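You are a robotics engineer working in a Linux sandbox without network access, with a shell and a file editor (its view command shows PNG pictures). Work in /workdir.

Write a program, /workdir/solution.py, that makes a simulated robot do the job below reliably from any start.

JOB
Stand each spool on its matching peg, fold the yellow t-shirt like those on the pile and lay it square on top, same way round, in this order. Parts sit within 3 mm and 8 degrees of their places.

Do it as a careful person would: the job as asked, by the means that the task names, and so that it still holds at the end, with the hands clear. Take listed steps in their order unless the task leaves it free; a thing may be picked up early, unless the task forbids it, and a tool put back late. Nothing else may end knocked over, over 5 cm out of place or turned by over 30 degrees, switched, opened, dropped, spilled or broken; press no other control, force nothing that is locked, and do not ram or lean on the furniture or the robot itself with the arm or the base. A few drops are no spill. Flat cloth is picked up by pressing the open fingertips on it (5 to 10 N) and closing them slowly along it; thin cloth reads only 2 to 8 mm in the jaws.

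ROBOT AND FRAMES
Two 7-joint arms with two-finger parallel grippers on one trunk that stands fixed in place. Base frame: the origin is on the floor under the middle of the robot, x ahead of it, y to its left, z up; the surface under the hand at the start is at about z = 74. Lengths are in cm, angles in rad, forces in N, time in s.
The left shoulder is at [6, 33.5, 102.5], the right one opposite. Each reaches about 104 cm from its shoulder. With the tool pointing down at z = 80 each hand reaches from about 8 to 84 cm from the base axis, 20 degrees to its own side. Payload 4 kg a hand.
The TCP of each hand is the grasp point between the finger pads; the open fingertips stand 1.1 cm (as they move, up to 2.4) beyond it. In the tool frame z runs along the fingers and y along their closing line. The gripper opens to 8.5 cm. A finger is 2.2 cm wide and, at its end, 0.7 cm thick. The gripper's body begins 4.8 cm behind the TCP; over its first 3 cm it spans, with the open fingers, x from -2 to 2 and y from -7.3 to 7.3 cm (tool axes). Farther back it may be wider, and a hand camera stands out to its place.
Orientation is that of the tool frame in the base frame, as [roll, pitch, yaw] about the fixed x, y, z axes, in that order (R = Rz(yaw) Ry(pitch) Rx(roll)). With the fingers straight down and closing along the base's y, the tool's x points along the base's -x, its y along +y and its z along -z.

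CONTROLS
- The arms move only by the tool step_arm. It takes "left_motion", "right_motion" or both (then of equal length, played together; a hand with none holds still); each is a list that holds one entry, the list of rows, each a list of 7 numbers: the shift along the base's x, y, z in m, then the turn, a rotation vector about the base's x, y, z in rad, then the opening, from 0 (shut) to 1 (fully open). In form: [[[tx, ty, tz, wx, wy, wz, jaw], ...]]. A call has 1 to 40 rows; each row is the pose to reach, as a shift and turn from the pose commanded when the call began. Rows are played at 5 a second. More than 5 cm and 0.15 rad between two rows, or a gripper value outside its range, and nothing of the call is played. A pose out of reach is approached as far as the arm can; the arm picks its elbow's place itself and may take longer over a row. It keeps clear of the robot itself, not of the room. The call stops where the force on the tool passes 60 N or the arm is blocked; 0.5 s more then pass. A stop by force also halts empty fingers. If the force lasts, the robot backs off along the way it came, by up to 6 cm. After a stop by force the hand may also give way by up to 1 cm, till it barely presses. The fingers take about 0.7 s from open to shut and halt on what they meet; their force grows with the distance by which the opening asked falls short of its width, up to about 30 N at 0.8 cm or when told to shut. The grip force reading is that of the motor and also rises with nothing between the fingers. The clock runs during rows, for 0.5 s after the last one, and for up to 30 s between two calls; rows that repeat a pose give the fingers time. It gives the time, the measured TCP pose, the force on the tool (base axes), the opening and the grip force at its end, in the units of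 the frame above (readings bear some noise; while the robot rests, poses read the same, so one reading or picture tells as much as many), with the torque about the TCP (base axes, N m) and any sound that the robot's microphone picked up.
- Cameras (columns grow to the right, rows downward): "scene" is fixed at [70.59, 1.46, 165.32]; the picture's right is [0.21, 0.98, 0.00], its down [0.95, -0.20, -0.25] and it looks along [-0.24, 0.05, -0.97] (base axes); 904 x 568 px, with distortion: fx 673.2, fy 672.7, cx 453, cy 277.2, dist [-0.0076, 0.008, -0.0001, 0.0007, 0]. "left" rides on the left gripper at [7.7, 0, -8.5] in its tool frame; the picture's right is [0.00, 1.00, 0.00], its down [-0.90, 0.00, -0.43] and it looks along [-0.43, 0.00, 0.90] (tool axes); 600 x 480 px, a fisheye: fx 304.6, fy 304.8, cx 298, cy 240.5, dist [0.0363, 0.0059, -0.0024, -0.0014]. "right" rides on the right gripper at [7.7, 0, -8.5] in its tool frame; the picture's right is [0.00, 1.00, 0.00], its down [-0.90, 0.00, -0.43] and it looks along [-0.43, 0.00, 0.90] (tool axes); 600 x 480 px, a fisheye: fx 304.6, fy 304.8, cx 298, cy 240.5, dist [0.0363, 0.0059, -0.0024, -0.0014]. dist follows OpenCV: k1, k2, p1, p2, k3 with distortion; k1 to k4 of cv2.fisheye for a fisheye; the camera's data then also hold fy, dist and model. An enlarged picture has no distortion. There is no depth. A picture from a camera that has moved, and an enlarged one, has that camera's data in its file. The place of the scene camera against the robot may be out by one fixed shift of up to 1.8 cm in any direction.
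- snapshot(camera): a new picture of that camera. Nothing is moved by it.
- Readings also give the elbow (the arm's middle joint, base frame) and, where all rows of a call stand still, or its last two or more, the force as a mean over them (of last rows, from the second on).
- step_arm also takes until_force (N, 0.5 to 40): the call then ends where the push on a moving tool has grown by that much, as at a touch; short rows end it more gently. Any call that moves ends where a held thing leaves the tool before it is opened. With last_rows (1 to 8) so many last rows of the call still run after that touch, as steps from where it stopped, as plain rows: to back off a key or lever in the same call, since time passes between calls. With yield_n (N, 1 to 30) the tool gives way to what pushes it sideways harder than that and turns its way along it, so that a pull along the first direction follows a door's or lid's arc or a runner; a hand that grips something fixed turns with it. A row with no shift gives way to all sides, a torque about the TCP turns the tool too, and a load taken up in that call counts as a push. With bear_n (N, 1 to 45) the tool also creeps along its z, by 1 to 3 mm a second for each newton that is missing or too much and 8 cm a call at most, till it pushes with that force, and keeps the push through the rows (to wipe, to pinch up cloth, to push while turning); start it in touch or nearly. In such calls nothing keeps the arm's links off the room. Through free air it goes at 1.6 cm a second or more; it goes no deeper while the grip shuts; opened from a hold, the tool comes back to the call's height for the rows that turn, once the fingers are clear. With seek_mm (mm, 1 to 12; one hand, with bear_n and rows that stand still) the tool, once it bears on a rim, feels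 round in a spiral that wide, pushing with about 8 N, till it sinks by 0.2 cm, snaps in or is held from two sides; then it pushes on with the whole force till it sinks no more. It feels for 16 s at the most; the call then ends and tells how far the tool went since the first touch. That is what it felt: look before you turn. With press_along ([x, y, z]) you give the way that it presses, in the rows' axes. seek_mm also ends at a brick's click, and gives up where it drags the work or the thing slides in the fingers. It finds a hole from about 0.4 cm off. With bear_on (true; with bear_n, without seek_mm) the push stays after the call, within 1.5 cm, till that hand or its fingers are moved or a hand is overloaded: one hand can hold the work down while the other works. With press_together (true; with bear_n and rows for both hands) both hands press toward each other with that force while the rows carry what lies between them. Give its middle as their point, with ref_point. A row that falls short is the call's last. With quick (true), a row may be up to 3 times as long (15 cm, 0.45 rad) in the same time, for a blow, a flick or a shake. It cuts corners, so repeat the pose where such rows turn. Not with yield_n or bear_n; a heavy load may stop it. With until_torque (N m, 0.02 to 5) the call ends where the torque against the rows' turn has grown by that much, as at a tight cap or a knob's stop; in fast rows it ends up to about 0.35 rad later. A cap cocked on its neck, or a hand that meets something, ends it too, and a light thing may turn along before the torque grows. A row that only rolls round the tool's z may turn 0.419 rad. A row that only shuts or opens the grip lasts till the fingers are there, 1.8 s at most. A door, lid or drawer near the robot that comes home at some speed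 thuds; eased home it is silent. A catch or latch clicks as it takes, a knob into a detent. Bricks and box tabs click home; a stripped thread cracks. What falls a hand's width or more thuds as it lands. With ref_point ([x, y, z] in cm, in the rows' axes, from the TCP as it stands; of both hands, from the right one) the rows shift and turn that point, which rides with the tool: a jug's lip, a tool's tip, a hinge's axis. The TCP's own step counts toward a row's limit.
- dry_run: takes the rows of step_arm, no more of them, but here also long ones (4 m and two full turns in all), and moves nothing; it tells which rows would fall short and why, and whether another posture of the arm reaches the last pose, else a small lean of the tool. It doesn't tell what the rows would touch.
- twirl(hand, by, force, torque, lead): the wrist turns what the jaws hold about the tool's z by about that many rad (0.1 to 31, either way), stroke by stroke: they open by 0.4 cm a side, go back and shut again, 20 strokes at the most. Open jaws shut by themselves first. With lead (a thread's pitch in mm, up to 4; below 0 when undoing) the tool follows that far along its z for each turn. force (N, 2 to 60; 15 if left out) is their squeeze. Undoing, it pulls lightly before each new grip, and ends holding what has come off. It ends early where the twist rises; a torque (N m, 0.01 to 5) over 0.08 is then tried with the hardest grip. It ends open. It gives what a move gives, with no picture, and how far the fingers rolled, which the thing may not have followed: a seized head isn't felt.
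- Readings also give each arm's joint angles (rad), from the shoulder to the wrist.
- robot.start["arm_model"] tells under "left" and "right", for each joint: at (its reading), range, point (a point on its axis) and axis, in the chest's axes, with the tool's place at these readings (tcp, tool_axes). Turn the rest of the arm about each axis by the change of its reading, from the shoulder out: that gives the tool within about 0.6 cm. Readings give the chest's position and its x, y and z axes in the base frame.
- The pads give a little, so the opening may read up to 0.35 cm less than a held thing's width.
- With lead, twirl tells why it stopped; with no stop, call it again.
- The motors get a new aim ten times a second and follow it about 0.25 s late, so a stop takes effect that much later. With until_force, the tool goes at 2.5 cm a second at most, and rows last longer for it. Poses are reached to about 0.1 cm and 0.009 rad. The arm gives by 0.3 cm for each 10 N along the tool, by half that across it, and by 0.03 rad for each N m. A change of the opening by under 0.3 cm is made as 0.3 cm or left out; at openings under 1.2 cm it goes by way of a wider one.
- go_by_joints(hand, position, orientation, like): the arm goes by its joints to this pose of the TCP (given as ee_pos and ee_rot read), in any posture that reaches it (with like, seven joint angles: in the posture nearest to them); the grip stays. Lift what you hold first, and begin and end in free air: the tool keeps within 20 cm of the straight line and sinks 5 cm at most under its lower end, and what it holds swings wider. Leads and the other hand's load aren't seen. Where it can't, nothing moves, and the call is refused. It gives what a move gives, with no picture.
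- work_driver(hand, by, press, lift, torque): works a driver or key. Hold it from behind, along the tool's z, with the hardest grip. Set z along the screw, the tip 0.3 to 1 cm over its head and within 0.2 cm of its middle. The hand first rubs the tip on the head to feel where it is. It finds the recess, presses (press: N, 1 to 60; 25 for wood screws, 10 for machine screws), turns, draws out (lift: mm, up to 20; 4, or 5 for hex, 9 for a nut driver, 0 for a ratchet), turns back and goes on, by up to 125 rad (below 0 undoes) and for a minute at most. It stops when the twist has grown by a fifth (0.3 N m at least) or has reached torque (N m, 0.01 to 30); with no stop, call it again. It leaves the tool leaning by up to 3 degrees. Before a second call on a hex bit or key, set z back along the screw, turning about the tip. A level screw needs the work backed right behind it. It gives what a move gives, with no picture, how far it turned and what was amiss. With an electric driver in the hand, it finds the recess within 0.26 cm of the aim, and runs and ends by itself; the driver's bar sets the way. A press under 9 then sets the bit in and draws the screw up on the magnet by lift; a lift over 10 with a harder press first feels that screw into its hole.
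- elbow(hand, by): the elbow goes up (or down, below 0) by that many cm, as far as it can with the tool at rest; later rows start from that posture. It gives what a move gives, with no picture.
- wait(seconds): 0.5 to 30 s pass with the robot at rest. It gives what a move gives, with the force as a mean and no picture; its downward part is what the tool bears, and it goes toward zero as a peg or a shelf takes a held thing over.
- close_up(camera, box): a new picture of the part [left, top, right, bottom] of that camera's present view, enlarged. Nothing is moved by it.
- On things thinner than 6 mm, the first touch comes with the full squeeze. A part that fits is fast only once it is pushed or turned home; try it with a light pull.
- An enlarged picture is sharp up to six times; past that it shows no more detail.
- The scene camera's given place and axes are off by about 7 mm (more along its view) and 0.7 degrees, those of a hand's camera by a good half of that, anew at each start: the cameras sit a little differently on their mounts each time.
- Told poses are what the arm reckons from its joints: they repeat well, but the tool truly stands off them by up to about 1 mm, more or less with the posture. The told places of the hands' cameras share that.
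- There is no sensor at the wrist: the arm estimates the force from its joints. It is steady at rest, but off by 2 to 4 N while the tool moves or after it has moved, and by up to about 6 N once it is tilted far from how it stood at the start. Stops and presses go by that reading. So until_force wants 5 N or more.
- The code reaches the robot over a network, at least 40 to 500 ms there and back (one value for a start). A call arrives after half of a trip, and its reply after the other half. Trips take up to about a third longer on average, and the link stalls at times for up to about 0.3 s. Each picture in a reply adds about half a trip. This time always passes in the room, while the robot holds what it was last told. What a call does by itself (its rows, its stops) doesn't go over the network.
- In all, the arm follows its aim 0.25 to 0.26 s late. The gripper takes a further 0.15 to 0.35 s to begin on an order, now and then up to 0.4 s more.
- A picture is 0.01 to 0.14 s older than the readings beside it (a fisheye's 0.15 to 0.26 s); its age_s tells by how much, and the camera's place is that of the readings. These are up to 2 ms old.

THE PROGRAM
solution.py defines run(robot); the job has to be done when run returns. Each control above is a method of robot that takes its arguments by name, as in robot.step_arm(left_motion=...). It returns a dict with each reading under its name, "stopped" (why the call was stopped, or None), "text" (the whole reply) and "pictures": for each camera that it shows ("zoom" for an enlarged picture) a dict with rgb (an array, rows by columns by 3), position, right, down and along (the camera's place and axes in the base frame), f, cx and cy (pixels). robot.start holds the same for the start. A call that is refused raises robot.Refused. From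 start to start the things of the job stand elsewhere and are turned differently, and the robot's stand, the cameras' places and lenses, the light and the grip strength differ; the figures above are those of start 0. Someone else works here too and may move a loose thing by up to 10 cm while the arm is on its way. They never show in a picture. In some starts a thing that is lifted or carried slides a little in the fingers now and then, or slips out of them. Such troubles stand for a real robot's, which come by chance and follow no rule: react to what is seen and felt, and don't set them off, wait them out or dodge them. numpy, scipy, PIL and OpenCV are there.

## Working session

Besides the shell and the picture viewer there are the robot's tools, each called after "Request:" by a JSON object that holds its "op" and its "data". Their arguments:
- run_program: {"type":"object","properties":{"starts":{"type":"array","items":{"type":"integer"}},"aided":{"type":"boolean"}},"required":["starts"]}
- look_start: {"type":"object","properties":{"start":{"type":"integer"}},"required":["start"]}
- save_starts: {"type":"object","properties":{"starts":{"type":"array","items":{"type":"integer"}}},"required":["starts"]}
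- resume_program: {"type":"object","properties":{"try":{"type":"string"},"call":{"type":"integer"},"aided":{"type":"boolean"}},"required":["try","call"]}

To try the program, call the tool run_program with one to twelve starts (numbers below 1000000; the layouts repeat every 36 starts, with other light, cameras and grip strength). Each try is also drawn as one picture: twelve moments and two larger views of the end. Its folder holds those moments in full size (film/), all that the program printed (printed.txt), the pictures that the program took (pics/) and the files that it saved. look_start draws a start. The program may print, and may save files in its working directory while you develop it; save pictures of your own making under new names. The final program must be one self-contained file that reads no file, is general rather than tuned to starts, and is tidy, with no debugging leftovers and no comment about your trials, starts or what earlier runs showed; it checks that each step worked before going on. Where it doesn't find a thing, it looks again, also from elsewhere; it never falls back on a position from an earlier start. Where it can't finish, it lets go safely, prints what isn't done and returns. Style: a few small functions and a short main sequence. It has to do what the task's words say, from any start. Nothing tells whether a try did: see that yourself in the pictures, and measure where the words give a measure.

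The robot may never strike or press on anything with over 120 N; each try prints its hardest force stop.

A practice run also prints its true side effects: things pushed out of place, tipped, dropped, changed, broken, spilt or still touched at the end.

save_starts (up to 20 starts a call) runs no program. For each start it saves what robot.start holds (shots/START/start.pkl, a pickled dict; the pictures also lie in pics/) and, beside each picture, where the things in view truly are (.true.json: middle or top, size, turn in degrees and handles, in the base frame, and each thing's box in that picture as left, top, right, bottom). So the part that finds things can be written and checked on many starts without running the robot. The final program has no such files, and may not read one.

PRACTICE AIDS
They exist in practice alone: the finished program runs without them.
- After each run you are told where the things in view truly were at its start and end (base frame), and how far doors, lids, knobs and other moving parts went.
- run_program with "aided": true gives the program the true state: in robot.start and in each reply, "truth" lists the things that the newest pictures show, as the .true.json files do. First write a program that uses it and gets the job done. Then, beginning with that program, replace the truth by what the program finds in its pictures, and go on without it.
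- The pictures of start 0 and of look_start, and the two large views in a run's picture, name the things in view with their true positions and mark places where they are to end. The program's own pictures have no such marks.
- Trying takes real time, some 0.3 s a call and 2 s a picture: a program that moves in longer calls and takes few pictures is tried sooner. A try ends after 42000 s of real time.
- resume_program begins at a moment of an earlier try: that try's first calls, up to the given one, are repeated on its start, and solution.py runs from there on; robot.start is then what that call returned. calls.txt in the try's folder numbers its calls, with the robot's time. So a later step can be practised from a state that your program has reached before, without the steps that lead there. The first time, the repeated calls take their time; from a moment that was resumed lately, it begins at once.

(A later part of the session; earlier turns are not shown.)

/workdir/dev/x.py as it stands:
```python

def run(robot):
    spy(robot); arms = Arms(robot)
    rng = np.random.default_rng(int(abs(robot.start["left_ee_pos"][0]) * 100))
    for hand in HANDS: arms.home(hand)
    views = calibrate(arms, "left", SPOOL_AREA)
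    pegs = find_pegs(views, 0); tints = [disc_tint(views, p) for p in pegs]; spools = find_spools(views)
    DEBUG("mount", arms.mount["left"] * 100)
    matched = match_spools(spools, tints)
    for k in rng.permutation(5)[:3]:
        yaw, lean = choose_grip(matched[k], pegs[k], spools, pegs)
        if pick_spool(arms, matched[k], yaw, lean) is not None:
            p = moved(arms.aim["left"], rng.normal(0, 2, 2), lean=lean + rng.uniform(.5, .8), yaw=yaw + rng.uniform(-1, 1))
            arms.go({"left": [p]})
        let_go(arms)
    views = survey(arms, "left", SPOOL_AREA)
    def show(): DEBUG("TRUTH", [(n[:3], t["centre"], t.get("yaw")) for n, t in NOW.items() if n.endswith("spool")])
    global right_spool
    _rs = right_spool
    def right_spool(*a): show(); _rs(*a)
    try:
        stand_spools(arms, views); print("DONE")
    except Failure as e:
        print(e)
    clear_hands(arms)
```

```bash
cd /workdir; ls; ls dev src; wc -l src/*.py solution.py; cat dev/mk.sh; cat dev/keep.sh
```

```text
data
dev
pics
runs
shots
solution.py
src
start0
dev:
base.py
cam.py
cat.py
data.py
fin.py
keep.sh
last.sh
layouts.pkl
log.sh
mk.sh
mock.py
mounts.pkl
o.jpg
o2.jpg
py
sheet.py
sheet_left0.jpg
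sheet_left1.jpg
sheet_left2.jpg
sheet_right0.jpg
sheet_right1.jpg
sheet_right2.jpg
sheet_scene0.jpg
sheet_scene1.jpg
sheet_scene2.jpg
strip.py
sub.py
sv.py
t1.py
t10.py
t11.py
t12.py
t2.py
t3.py
t4.py
t5.py
t6.py
t7.py
t8.py
t9.py
x.py
x_common.py
x_full.py

src:
a_motion.py
b_vision.py
c_spools.py
d_cloth_vision.py
e_cloth.py
f_main.py
z_debug.py
   197 src/a_motion.py
   108 src/b_vision.py
   362 src/c_spools.py
   105 src/d_cloth_vision.py
   231 src/e_cloth.py
    35 src/f_main.py
    62 src/z_debug.py
  1125 solution.py
  2225 total
#!/bin/bash
cd /workdir; cat src/[a-y]_*.py src/z_debug.py dev/x.py > solution.py; python3 -c "import ast;ast.parse(open('solution.py').read())"
#!/bin/bash
# keep.sh NNN : copy the pictures of a run to data/
cd /workdir; mkdir -p data; for r in runs/$1_*; do d=data/$(basename $r); mkdir -p $d; cp $r/pics/* $r/*.json $r/*.txt $d/ 2>/dev/null; done; date
```

```bash
cd /workdir; cat src/a_motion.py src/b_vision.py
```

```text
"""Stand the spools on their pegs, fold the yellow t-shirt and lay it on the pile.

Lengths are in cm, angles in rad, all in the base frame.
"""
from collections import namedtuple

import cv2
import numpy as np
from scipy.optimize import least_squares, linear_sum_assignment
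from scipy.spatial.transform import Rotation

TABLE = 74.0
HANDS = ("left", "right")
SIDE = {"left": 1, "right": -1}
SHOULDER = {hand: np.array([6.0, 33.5 * side, 102.5]) for hand, side in SIDE.items()}
WRIST_REACH = 28.0, 71.8    # shoulder to wrist, with the elbow short of its limits
HOME_JOINTS = [-0.2, 0.35, -0.4, 1.55, 0.15, 1.3, -0.3]
WRIST_TO_TIP = 33.4
TCP_TO_TIP = 2.35           # with the fingers nearly shut
OPEN = 8.5

# A hand pose is [x, y, z, yaw, lean, tilt, opening]; x, y, z lie between the fingertips.
# At yaw 0 the camera is on the robot's side of the hand and the jaws close along y.
# Lean swings the fingers toward the camera's side, tilt swings them along the closing line.
YAW, LEAN, TILT, WIDTH = 3, 4, 5, 6


class Failure(Exception):
    """A step can't be finished."""


# ---------------------------------------------------------------- motion

def pose(point, z, yaw, lean=0.0, tilt=0.0, width=OPEN):
    return np.array([point[0], point[1], z, yaw, lean, tilt, width], float)


def moved(p, by=(0.0, 0.0), up=0.0, **new):
    """A copy of a pose, shifted, and with any of z, yaw, lean, tilt and width replaced."""
    q = np.array(p, float)
    q[:3] += [by[0], by[1], up]
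    for name, value in new.items():
        q[{"z": 2, "yaw": YAW, "lean": LEAN, "tilt": TILT, "width": WIDTH}[name]] = value
    return q


def heading(angle):
    return np.array([np.cos(angle), np.sin(angle)])


def bearing(vector):
    return np.arctan2(vector[1], vector[0])


def nearest(angle, to, period=2 * np.pi):
    """The angle, give or take whole periods, that lies nearest to another."""
    return (angle - to + period / 2) % period - period / 2 + to


def easy_yaw(hand, point):
    """The yaw at which the wrist is in the middle of its range."""
    return bearing(point[:2] - SHOULDER[hand][:2]) + np.pi * SIDE[hand]


def rotation(p):
    return Rotation.from_euler("ZYX", [p[YAW] + np.pi, -p[LEAN], np.pi - p[TILT]])


def tcp(p):
    return p[:3] - TCP_TO_TIP * rotation(p).apply([0, 0, 1])


def wrist(p):
    return p[:3] - WRIST_TO_TIP * rotation(p).apply([0, 0, 1])


def reachable(hand, poses):
    return all(WRIST_REACH[0] < np.linalg.norm(wrist(p) - SHOULDER[hand]) < WRIST_REACH[1] for p in poses)


def least_angle(hand, poses, name, first, last):
    """The lean or tilt nearest to first, on the way to last, at which all poses are in reach."""
    for angle in np.linspace(first, last, 25):
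        if reachable(hand, [moved(p, **{name: angle}) for p in poses]):
            break
    return angle


def slanted(hand, p, usual=0.0):
    """A pose with the fingers swung away from the shoulder, as nearly by the usual angle as is in reach."""
    away = heading(bearing(p[:2] - SHOULDER[hand][:2]) - p[YAW])
    swings = usual + np.array(sorted(np.arange(-40, 41) * 0.02, key=abs))
    options = [moved(p, lean=p[LEAN] - swing * away[0], tilt=p[TILT] + swing * away[1]) for swing in swings]
    return next((option for option in options if reachable(hand, [option])), options[0])


def touching(p):
    """A pose raised so that the lowest corner of the fingertips, not their middle, is at its height."""
    return moved(p, up=0.9 * abs(np.sin(p[LEAN])) + 0.7 * abs(np.sin(p[TILT])))


def parked(hand):
    return pose((46, 29 * SIDE[hand]), 102, np.pi * SIDE[hand])


class Arms:
    """Moves the hands through poses and keeps track of where they were told to be."""

    def __init__(self, robot):
        self.robot = robot
        self.reading = robot.start
        self.mount = {hand: np.zeros(6) for hand in HANDS}
        self.aim = {}
        for hand in HANDS:
            gripping = self.reading[f"{hand}_grasp_force"] > 2
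            self.aim[hand] = self.measured(hand, 0.0 if gripping else self.width(hand))

    def width(self, hand):
        return self.reading[f"{hand}_gripper_width"]

    def push(self, hand):
        return self.reading[f"{hand}_force"][2]

    def measured(self, hand, width=0.0):
        turn = Rotation.from_euler("xyz", self.reading[f"{hand}_ee_rot"])
        yaw, pitch, roll = turn.as_euler("ZYX")
        tip = self.reading[f"{hand}_ee_pos"] + TCP_TO_TIP * turn.apply([0, 0, 1])
        yaw = nearest(yaw + np.pi, easy_yaw(hand, tip))
        return pose(tip, tip[2], yaw, -pitch, (-roll) % (2 * np.pi) - np.pi, width)

    def play(self, paths, pressing=False, **options):
        """Plays one pose a row; tells whether the hands came to the last ones."""
        count = max(len(path) for path in paths.values())
        paths = {hand: path + path[-1:] * (count - len(path)) for hand, path in paths.items()}
        for first in range(0, count, 40):
            parts = {hand: path[first:first + 40] for hand, path in paths.items()}
            rows = {f"{hand}_motion": [[self.row(hand, p) for p in part]] for hand, part in parts.items()}
            self.reading = self.robot.step_arm(**rows, **options)
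            arrived = [self.settle(hand, part[-1], pressing) for hand, part in parts.items()]
            if not all(arrived):
                return False
        return True

    def row(self, hand, p):
        shift = (tcp(p) - tcp(self.aim[hand])) / 100
        turn = (rotation(p) * rotation(self.aim[hand]).inv()).as_rotvec()
        return [float(value) for value in (*shift, *turn, np.clip(p[WIDTH] / OPEN, 0, 1))]

    def settle(self, hand, goal, pressing):
        actual = self.measured(hand, goal[WIDTH])
        miss = np.linalg.norm(actual[:3] - goal[:3]) + 10 * np.linalg.norm(actual[3:6] - goal[3:6])
        stopped = bool(self.reading["stopped"])
        self.aim[hand] = actual if stopped or miss > (1.5 if pressing else 0.35) else goal
        return not stopped and miss < 1.5

    def go(self, ways, step=4.0, **options):
        """Moves the hands together, in straight lines through their lists of poses."""
        paths = {hand: [self.aim[hand]] for hand in ways}
        for goals in zip(*ways.values()):
            gaps = [goal - path[-1] for goal, path in zip(goals, paths.values())]
            count = max(max(np.linalg.norm(gap[:3]) / step, np.linalg.norm(gap[3:6]) / 0.13) for gap in gaps)
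            count = max(1, int(np.ceil(count)))
            for gap, path in zip(gaps, paths.values()):
                path += [path[-1] + gap * (k + 1) / count for k in range(count)]
        return self.play({hand: path[1:] for hand, path in paths.items()}, **options)

    def travel(self, goals, height):
        """Rises to a safe height, crosses over and comes to rest at the goals."""
        for _ in range(3):
            ways = {}
            for hand, goal in goals.items():
                self.raise_elbow(hand)
                raised = [moved(p, z=max(p[2], height)) for p in (self.aim[hand], goal)]
                ways[hand] = [slanted(hand, p) for p in np.linspace(*raised, 5)] + [goal]
            if self.go(ways):
                return True
            if self.reading["stopped"]:
                height += 3
        return False

    def raise_elbow(self, hand):
        """Brings an elbow that has drifted to one side back up, away from walls and the other arm."""
        aside = heading(bearing(wrist(self.aim[hand]) - SHOULDER[hand]) + np.pi / 2)
        if abs((self.reading[f"{hand}_elbow"] - SHOULDER[hand])[:2] @ aside) > 8:
            self.reading = self.robot.elbow(hand=hand, by=30)

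    def home(self, hand):
        """Parks an arm in the posture that leaves its wrist room to turn both ways."""
        goal = parked(hand)
        self.reading = self.robot.go_by_joints(hand=hand, position=tcp(goal).tolist(), like=HOME_JOINTS,
                                               orientation=rotation(goal).as_euler("xyz").tolist())
        self.aim[hand] = self.measured(hand, OPEN)

    def look(self, hand, where=None):
        if where is not None:
            self.travel({hand: where}, 90)
        return View(self.robot.snapshot(camera=hand)["pictures"][hand], self.mount[hand])


# ---------------------------------------------------------------- seeing

class View:
    """A hand camera's picture; mount is how far the camera is shifted and turned on the hand."""

    def __init__(self, picture, mount):
        told = np.array([picture["right"], picture["down"], picture["along"]])
        self.picture = picture
        self.place = picture["position"] + mount[:3] @ told
        self.axes = Rotation.from_rotvec(mount[3:]).as_matrix() @ told
        self.focus = np.array([picture["f"], picture["fy"]])
        self.middle = np.array([picture["cx"], picture["cy"]])

    def bend(self, angle):
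        return angle * np.polyval([*self.picture["dist"][::-1], 1], angle ** 2)

    def pixels(self, points):
        ray = (points - self.place) @ self.axes.T
        aside = np.linalg.norm(ray[..., :2], axis=-1, keepdims=True) + 1e-9
        angle = np.minimum(np.arctan2(aside, ray[..., 2:]), 1.4)
        return self.middle + self.focus * ray[..., :2] / aside * self.bend(angle)

    def spot(self, pixel, z):
        """Where the ray through a pixel comes to a height."""
        offset = (pixel - self.middle) / self.focus
        angles = np.linspace(0, 1.4, 300)
        angle = np.interp(np.linalg.norm(offset), self.bend(angles), angles)
        ray = np.append(np.sin(angle) * heading(bearing(offset)), np.cos(angle)) @ self.axes
        return (self.place + ray * (z - self.place[2]) / ray[2])[:2]

    def colours(self, spots, z):
        """The colours seen at a grid of x, y spots at a height; black outside the picture."""
        heights = np.broadcast_to(z, spots.shape[:2])[..., None]
        pixels = self.pixels(np.concatenate([spots, heights], -1)).astype(np.float32)
        return cv2.remap(self.picture["rgb"], pixels, None, cv2.INTER_LINEAR).astype(np.float32)


def grid(centre, reach, scale):
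    """A square of x, y spots round a centre, with so many to the cm."""
    steps = np.arange(-int(reach * scale), int(reach * scale) + 1) / scale
    return np.asarray(centre)[:2] + np.stack(np.meshgrid(steps, steps, indexing="ij"), -1)


def circles(centre, radii, angles):
    return centre + np.multiply.outer(radii, heading(angles).T)


def off_edge(spots, edge):
    """How far each spot is from a closed line of corners."""
    sides = np.roll(edge, -1, axis=0) - edge
    offsets = spots[:, None] - edge
    share = np.clip((offsets * sides).sum(-1) / ((sides ** 2).sum(-1) + 1e-9), 0, 1)
    return np.linalg.norm(offsets - share[..., None] * sides, axis=-1).min(1)


def tinted(colours, hues, saturations):
    hue, saturation, value = cv2.split(cv2.cvtColor(colours, cv2.COLOR_RGB2HSV))
    return (((hue - hues[0]) % 360 < (hues[1] - hues[0]) % 360) & (value > 25)
            & (saturation >= saturations[0]) & (saturation <= saturations[1]))


def tint(colours):
    """Hue and saturation as a point in the colour circle."""
    hue, saturation, _ = cv2.split(cv2.cvtColor(colours, cv2.COLOR_RGB2HSV))
    return saturation[..., None] * np.stack([np.cos(np.radians(hue)), np.sin(np.radians(hue))], -1)


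def typical_tint(samples):
    """The tint of most of the samples, leaving out black ones: fingers, or off the picture."""
    colours = np.concatenate([sample.reshape(-1, 1, 3) for sample in samples])
    lit = colours.max(-1) >= min(30, colours.max())
    return np.median(tint(colours)[lit], axis=0)


def ring_mean(image, inner, outer, scale):
    """The mean of an image over a ring round each of its pixels."""
    distance = np.linalg.norm(grid((0, 0), outer, scale), axis=-1)
    ring = ((distance >= inner) & (distance <= outer)).astype(np.float32)
    return cv2.filter2D(image.astype(np.float32), -1, ring / ring.sum())


def peaks(score, spots, least, apart):
    """The spots where a score is highest, the best first."""
    score, found = score.copy(), []
    while score.max() > least:
        found.append(spots[np.unravel_index(score.argmax(), score.shape)])
        score[np.linalg.norm(spots - found[-1], axis=-1) < apart] = least
    return found


def best_match(spots, layers, weights, reach, angles):
    """The score, middle and angle at which a pattern best fits some layers of a grid.

    weights(along, across) gives the pattern, one array for each layer.
    """
    offsets, best = grid((0, 0), reach, 1 / (spots[1, 0, 0] - spots[0, 0, 0])), (-np.inf, None, None)
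    for angle in angles:
        kernels = weights(*(np.abs(offsets @ heading(angle + turn)) for turn in (0, np.pi / 2)))
        score = sum(cv2.filter2D(np.float32(layer), -1, kernel) for layer, kernel in zip(layers, kernels))
        if score.max() > best[0]:
            best = score.max(), spots[np.unravel_index(score.argmax(), score.shape)], angle
    return best


def mean_over(region):
    return region / region.sum()
```

```bash
cd /workdir; cat src/c_spools.py
```

```text
# ---------------------------------------------------------------- finding the spools

WOOD = (18, 54), (0.25, 0.74)       # hues and saturations
BOARD = TABLE + 1.6
SPOOL_HEIGHT = 4.0
SPOOL_RADIUS = 1.45
PEG_PITCH = 4.6
SPOOL_AREA = np.array([62.0, 12.0])     # in front of the left arm

Spool = namedtuple("Spool", "spot top tint")


def find_holes(view, centre, reach, z):
    """The middles of spool tops at a height: dark holes in rings of bare wood."""
    spots = grid(centre, reach, 8)
    colours = view.colours(spots, z)
    light = colours[..., 0] + 1
    ring = ring_mean(light, 0.7, 1.15, 8)
    even = ring_mean(light ** 2, 0.7, 1.15, 8) < 1.012 * ring ** 2
    wooden = (ring_mean(tinted(colours, *WOOD), 0.7, 1.15, 8) > 0.85) & (ring > 80)
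    darkness = 1 - ring_mean(light, 0, 0.25, 8) / ring
    return [centre_hole(view, spot, z) for spot in peaks(darkness * (even & wooden), spots, 0.38, 2.0)]


def darkness(light, scale):
    """How much darker than its surroundings each pixel of a small spot is."""
    disc = cv2.getStructuringElement(cv2.MORPH_ELLIPSE, (int(1.5 * scale) | 1,) * 2)
    return 1 - light / cv2.morphologyEx(light, cv2.MORPH_CLOSE, disc)


def centre_hole(view, spot, z):
    for _ in range(3):
        spots = grid(spot, 1.5, 20)
        inside = np.linalg.norm(spots - spot, axis=-1) < 0.7
        dark = darkness(view.colours(spots, z)[..., 0] + 1, 20) * inside
        weight = np.clip(dark / (dark.max() + 1e-6) - 0.35, 0, 0.35) + 1e-9
        spot = np.tensordot(weight, spots, 2) / weight.sum()
    return spot


def close_hole(view, expected, z):
    """The hole of a spool near the fingers, where their shadow may lie on it; or None."""
    spots = grid(expected, 3, 15)
    colours = view.colours(spots, z)
    dark = darkness(cv2.GaussianBlur(colours[..., 0], (5, 5), 0) + 1, 15)
    wooden = ring_mean(tinted(colours, (5, 54), (0.25, 0.9)), 0.6, 1.1, 15) > 0.75
    score = ring_mean(dark, 0, 0.3, 15) - ring_mean(dark, 0.55, 0.9, 15)
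    found = peaks(score * wooden * (np.linalg.norm(spots - expected, axis=-1) < 1.5), spots, 0.35, 3)
    return centre_hole(view, found[0], z) if found else None


def gather(sightings, within):
    """Groups (view, spot) pairs by the thing that they show."""
    groups = []
    for view, spot in sightings:
        near = [group for group in groups if np.linalg.norm(group[0][1] - spot) < within]
        if near:
            near[0].append((view, spot))
        else:
            groups.append([(view, spot)])
    return groups


def fit_mount(groups, z):
    """The camera mount at which all views agree on where the spots are."""
    rays = [[(view.picture, view.pixels(np.append(spot, z))) for view, spot in group] for group in groups]

    def errors(mount):
        seen = [np.array([View(picture, mount).spot(pixel, z) for picture, pixel in group]) for group in rays]
        scatter = np.concatenate([spots - spots.mean(0) for spots in seen]).ravel()
        return np.append(scatter / 0.04, mount / np.repeat([0.3, 0.006], 3))

    return least_squares(errors, np.zeros(6), loss="soft_l1", x_scale=np.repeat([0.3, 0.006], 3)).x


def survey(arms, hand, centre):
    """Views of an area from several places and sides."""
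    side = SIDE[hand]
    return [arms.look(hand, slanted(hand, pose(centre + (x, y * side), z, yaw * side)))
            for x, y, z, yaw in ((-10, -3, 100, 1.6), (9, -5, 95, 1.6), (2, -3, 102, 3.1), (-4, 6, 100, 4.4))]


def sight_holes(views, z):
    sightings = [(view, spot) for view in views for spot in find_holes(view, SPOOL_AREA, 34, z)]
    return [group for group in gather(sightings, 2.4) if len(group) > 1]


def calibrate(arms, hand, centre):
    """Finds how a hand's camera sits on its mount from the standing spools."""
    views = survey(arms, hand, centre)
    groups = sight_holes(views, TABLE + SPOOL_HEIGHT)
    if groups:
        arms.mount[hand] = fit_mount(groups, TABLE + SPOOL_HEIGHT)
    return [View(view.picture, arms.mount[hand]) for view in views]


def find_spools(views):
    spools, guess = [], BOARD + SPOOL_HEIGHT - 0.8
    for group in sight_holes(views, guess):
        def spots(z):
            return np.array([view.spot(view.pixels(np.append(spot, guess)), z) for view, spot in group])

        top = min(np.arange(guess - 1.2, guess + 4, 0.1), key=lambda z: spots(z).var(0).sum())
        spot = spots(top).mean(0)
        spools.append(Spool(spot, top, thread_tint(views, spot, top)))
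    return spools


def thread_tint(views, spot, top):
    """The thread shows in the views that look at a spool from well to its side."""
    def slope(view):
        return np.linalg.norm(view.place[:2] - spot) / (view.place[2] - top)

    samples = []
    for view in views:
        if slope(view) >= min(0.35, max(map(slope, views))):
            facing = bearing(view.place[:2] - spot) + np.linspace(-0.6, 0.6, 7)
            heights = top - np.linspace(1.6, 3.0, 6)[:, None]
            samples.append(view.colours(circles(spot, np.full(6, 1.25), facing), heights))
    return typical_tint(samples)


def find_pegs(views, about):
    """The five pegs in their order along the holder, which points about that way; or None."""
    def holder(along, across):
        from_peg = np.hypot(nearest(along, 0, PEG_PITCH), across)
        board = (along < 11.8) & (across < 2.6)
        bare, discs = board & (from_peg > 2.05), board & (from_peg > 0.9) & (from_peg < 1.9)
        around = (along < 13.7) & (across < 4.5) & ((along > 12.4) | (across > 3.2))
        return [mean_over(bare) - mean_over(discs) / 2 - mean_over(around)]

    spots = grid(SPOOL_AREA, 36, 4)
    wood = np.mean([tinted(view.colours(spots, BOARD), *WOOD) for view in views], 0)
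    score, centre, angle = best_match(spots, [wood], holder, 14, about + np.radians(np.arange(-90, 90, 2)))
    return centre + np.outer(np.arange(-2, 3), PEG_PITCH * heading(angle)) if score > 0.25 else None


def off_holder(spots, pegs):
    """How far spots are from the line of the pegs."""
    return off_edge(spots.reshape(-1, 2), pegs[[0, -1]]).reshape(spots.shape[:-1])


def find_fallen(views, centre, reach, wanted, pegs):
    """The middle and the axis of a spool on its side: thread of a tint between two wooden rims; or None."""
    def spool(along, across):
        thread, rims = (along < 1.4) & (across < 1.1), (along > 1.6) & (along < 2.05) & (across < 1.3)
        beside = (along < 2.05) & (across > 1.6) & (across < 2.3)
        return (mean_over(thread) - mean_over(rims) / 2 - mean_over(beside) / 2,
                mean_over(rims) - mean_over(thread) / 2 - mean_over(beside) / 2)

    spots = grid(centre, reach, 8)
    colours = [view.colours(spots, TABLE + SPOOL_RADIUS) for view in views]
    free = off_holder(spots, pegs) > 2.6
    thread = np.mean([np.exp(-((tint(seen) - wanted) ** 2).sum(-1) / 0.05) for seen in colours], 0) * free
    wood = np.mean([tinted(seen, *WOOD) for seen in colours], 0) * free
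    score, middle, angle = best_match(spots, [thread, wood], spool, 3.2, np.arange(40) * np.pi / 40)
    DEBUG("fallen", len(views), float(score), middle, np.degrees(angle))
    return (middle, angle) if score > 0.45 else None


def disc_tint(views, peg):
    return typical_tint([view.colours(circles(peg, [1.0, 1.3], np.arange(24) * np.pi / 12), BOARD) for view in views])


def centre_disc(view, peg, wanted):
    """The exact middle of the coloured disc round a peg, or None if it isn't there."""
    spots = grid(peg, 4.5, 10)
    alike = np.linalg.norm(tint(view.colours(spots, BOARD)) - wanted, axis=-1) < 0.16
    score = ring_mean(alike, 1.0, 2.05, 10) - ring_mean(alike, 2.05, 2.4, 10)
    found = peaks(score * (np.linalg.norm(spots - peg, axis=-1) < 2), spots, 0.4, 5)
    if not found:
        return None
    middle, angles = found[0], np.arange(48) * np.pi / 24
    for radii in (np.arange(1.6, 2.5, 0.01), np.arange(1.75, 2.35, 0.01)):
        rays = circles(middle, radii, angles)
        colours = view.colours(rays, BOARD)
        change = np.linalg.norm(colours[14:] - colours[:-14], axis=-1)
        edge = rays[change.argmax(0) + 7, np.arange(len(angles))]
        middle = least_squares(lambda fit: np.linalg.norm(edge - fit[:2], axis=1) - fit[2], [*middle, 2.05],
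                               loss="cauchy", f_scale=0.03).x[:2]
    return middle


# ---------------------------------------------------------------- placing the spools

GRIP_DEPTH = 3.1        # of the fingertips under a spool's top
CARRY = BOARD + 2 * SPOOL_HEIGHT - GRIP_DEPTH + 1.5


def holding(spot, top, yaw, lean, width=0.0):
    """The pose whose pads lie on the sides of a spool with that top."""
    return pose(spot - 2.4 * np.tan(lean) * heading(yaw), top - GRIP_DEPTH, yaw, lean, 0, width)


def peg_yaw(pegs):
    """The yaw at which the jaws close across the holder."""
    return nearest(bearing(pegs[-1] - pegs[0]), np.pi, np.pi)


def choose_grip(spool, peg, spools, pegs):
    """The yaw and lean that are in reach and leave the fingers most room beside a spool."""
    obstacles = [(other.spot, 1.5) for other in spools if other is not spool]
    obstacles += [(spot, 2.4) for spot in np.linspace(pegs[0], pegs[-1], 9)]
    options = []
    for turn in np.linspace(-1.6, 1.6, 17):
        yaw = easy_yaw("left", spool.spot) + turn
        poses = [holding(spool.spot, top, yaw, 0) for top in (spool.top, CARRY + GRIP_DEPTH)]
        poses.append(pose(peg, CARRY, peg_yaw(pegs)))
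        lean = least_angle("left", poses, "lean", 0.2, 0.65)
        fingers = spool.spot + np.outer([-2.9, 2.9], heading(yaw + np.pi / 2))
        room = min(np.linalg.norm(fingers - spot, axis=1).min() - radius for spot, radius in obstacles)
        in_reach = reachable("left", [moved(p, lean=lean) for p in poses])
        options.append((in_reach, min(room, 2.6) - 0.2 * abs(turn) - lean, yaw, lean))
    return max(options)[2:]


def holds_spool(arms):
    return 2.4 < arms.width("left") < 3.4


def pick_spool(arms, spool, yaw, lean):
    """Looks once more from just above a spool and lifts it; returns where it stood, or None."""
    hover = moved(holding(spool.spot, spool.top, yaw, lean, 4.6), z=CARRY)
    if not arms.travel({"left": hover}, CARRY):
        return None
    spot = close_hole(arms.look("left"), spool.spot, spool.top)
    if spot is None:
        return None
    grip = holding(spot, spool.top, yaw, lean, 4.6)
    arms.go({"left": [moved(grip, z=CARRY - 1)]})
    if not arms.go({"left": [grip]}, step=1, until_force=9):
        return None
    arms.go({"left": [moved(grip, width=0)]})
    if holds_spool(arms) and arms.go({"left": [moved(grip, z=CARRY, width=0)]}, step=2) and holds_spool(arms):
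        return spot
    return None


def seat_spool(arms, peg, wanted, yaw, lean):
    """Lines the held spool's hole up with a peg and lowers it; tells whether it went home."""
    top = CARRY + GRIP_DEPTH
    short = peg + 5 * heading(yaw)
    if not arms.go({"left": [holding(short, top, yaw, lean)]}, step=3) or not holds_spool(arms):
        return False
    view = arms.look("left")
    hole, peg = close_hole(view, short, top), centre_disc(view, peg, wanted)
    if hole is None or peg is None:
        DEBUG("NOT SEEN", hole, peg)
        return False
    seat = moved(arms.measured("left"), peg - hole, z=BOARD + SPOOL_HEIGHT - GRIP_DEPTH, yaw=yaw, lean=lean, tilt=0)
    DEBUG("hole off", hole - short, "peg", peg)
    arms.go({"left": [moved(seat, z=CARRY)]}, step=2)
    for shift in [(0, 0), *circles(0, 0.25, yaw + np.array([0, 2, 4, 1, 3, 5]) * np.pi / 3)]:
        if not holds_spool(arms):
            break
        arms.go({"left": [moved(arms.aim["left"], z=seat[2] + 3.9), moved(seat, shift, 3.9)]}, step=2)
        arms.go({"left": [moved(seat, shift, -0.2)]}, step=0.5, until_force=7)
        DEBUG("seat", np.float64(shift), arms.measured("left")[2] - seat[2], arms.width("left"))
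        if arms.measured("left")[2] < seat[2] + 1.4:
            return holds_spool(arms)
    return False


def let_go(arms, width=4.6):
    here = moved(arms.aim["left"], width=width)
    arms.go({"left": [here]})
    arms.go({"left": [moved(here, z=max(here[2], CARRY))]}, step=2)


def set_down(arms, spot, yaw, lean):
    """Stands a held spool on the table, so that it can be taken afresh."""
    down = holding(spot, TABLE + SPOOL_HEIGHT, yaw, lean)
    arms.go({"left": [moved(arms.aim["left"], z=CARRY), moved(down, z=CARRY)]}, step=3)
    arms.go({"left": [moved(down, up=-0.2)]}, step=0.5, until_force=7)


def place_spool(arms, spool, k, spools, pegs, tints):
    yaw, lean = choose_grip(spool, pegs[k], spools, pegs)
    stood = pick_spool(arms, spool, yaw, lean)
    DEBUG("pick", k, spool.spot, stood, yaw, lean, arms.width("left"))
    seated = stood is not None and seat_spool(arms, pegs[k], tints[k], peg_yaw(pegs), lean)
    if stood is not None and not seated and holds_spool(arms):
        set_down(arms, stood, yaw, lean)
    let_go(arms)
    return seated


def fallen_grips(middle, axis, pegs):
    """Grips of a spool on its side, best first; each with whether the hand can then stand it up."""
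    options = []
    for quarter in range(4):
        yaw, across = nearest(axis + quarter * np.pi / 2, easy_yaw("left", middle)), quarter % 2 == 0
        half = SPOOL_RADIUS if across else SPOOL_HEIGHT / 2
        room = off_holder(middle + np.outer([-1, 1], (half + 1) * heading(yaw + np.pi / 2)), pegs).min() - 2.6
        grip = slanted("left", pose(middle, TABLE + 6, yaw, -0.25 * across, 0, 2 * half + 1.6))
        grip[:3] = [*middle, TABLE + SPOOL_RADIUS] + rotation(grip).apply([0, 0, 0.8])
        strain = abs(yaw - easy_yaw("left", middle))
        stands = across and grip[LEAN] < -0.1
        options.append(((strain < 2.8, min(room, 1.2), stands, across, -strain), grip, stands))
    return [option[1:] for option in sorted(options, key=lambda option: option[0], reverse=True)]


def right_spool(arms, wanted, pegs, views):
    """Stands a fallen spool up beside the holder; one that is hard to get at is first only laid there."""
    found = find_fallen(views, SPOOL_AREA, 36, wanted, pegs)
    if found is None:
        return
    above = slanted("left", pose(found[0] - (3, 0), 84, np.pi, 0.3))
    found = find_fallen([arms.look("left", above)], found[0], 7, wanted, pegs)
    if found is None:
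        return
    grip, stands = fallen_grips(*found, pegs)[0]
    DEBUG("right", grip, stands)
    if arms.travel({"left": moved(grip, up=5)}, CARRY + 2) and arms.go({"left": [grip]}, step=1, until_force=9):
        arms.go({"left": [moved(grip, width=0)]})
        yaw = peg_yaw(pegs) + nearest(grip[YAW] - found[1], 0, np.pi)
        down = pose(pegs[3] + 10 * heading(peg_yaw(pegs) + np.pi / 2), grip[2], yaw, grip[LEAN], 0, 0)
        if stands:
            down = moved(down, z=TABLE + 1.7, lean=min(grip[LEAN] + 1.45, 1.15))
        if arms.width("left") > 2 and arms.go({"left": [moved(grip, z=CARRY + 2, width=0), moved(down, z=CARRY + 2),
                                                        moved(down, up=1.5)]}, step=3):
            arms.go({"left": [moved(down, up=-0.2)]}, step=0.5, until_force=7)
    DEBUG("righted", arms.measured("left"), arms.width("left"))
    let_go(arms, 6)


def match_spools(spools, tints):
    """Each peg's number with the spool of its colour."""
    unlike = np.array([[np.linalg.norm(spool.tint - wanted) for spool in spools] for wanted in tints])
    pairs = zip(*linear_sum_assignment(unlike.reshape(len(tints), -1)))
    DEBUG("match", np.float64([unlike[k, j] for k, j in zip(*linear_sum_assignment(unlike.reshape(len(tints), -1)))]), np.float64([s.top for s in spools]))
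    return {k: spools[j] for k, j in pairs}


def on_peg(spool, peg):
    return np.linalg.norm(spool.spot - peg) < 0.9 and abs(spool.top - BOARD - SPOOL_HEIGHT) < 0.7


def stand_spools(arms, views):
    """Puts the spools on their pegs until a survey shows them all there; returns the pegs."""
    axis, tints = 0.0, None
    for attempt in range(10):
        pegs = find_pegs(views, axis)
        if pegs is not None:
            axis = bearing(pegs[-1] - pegs[0])
            tints = tints or [disc_tint(views, peg) for peg in pegs]
            spools = find_spools(views)
            matched = match_spools(spools, tints)
            loose = [k for k, spool in matched.items() if not on_peg(spool, pegs[k])]
            if len(matched) == len(pegs) and not loose:
                return pegs
            if not loose:
                right_spool(arms, tints[min(set(range(len(pegs))) - set(matched))], pegs, views)
            for k in loose[::-1]:
                if not place_spool(arms, matched[k], k, spools, pegs, tints):
                    DEBUG("FAILED", k)
                    break
                spools = [spool for spool in spools if spool is not matched[k]]
        views = survey(arms, "left", SPOOL_AREA + 3 * (attempt % 3) * heading(2.0 * attempt))
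    raise Failure("not all spools are on their pegs")
```

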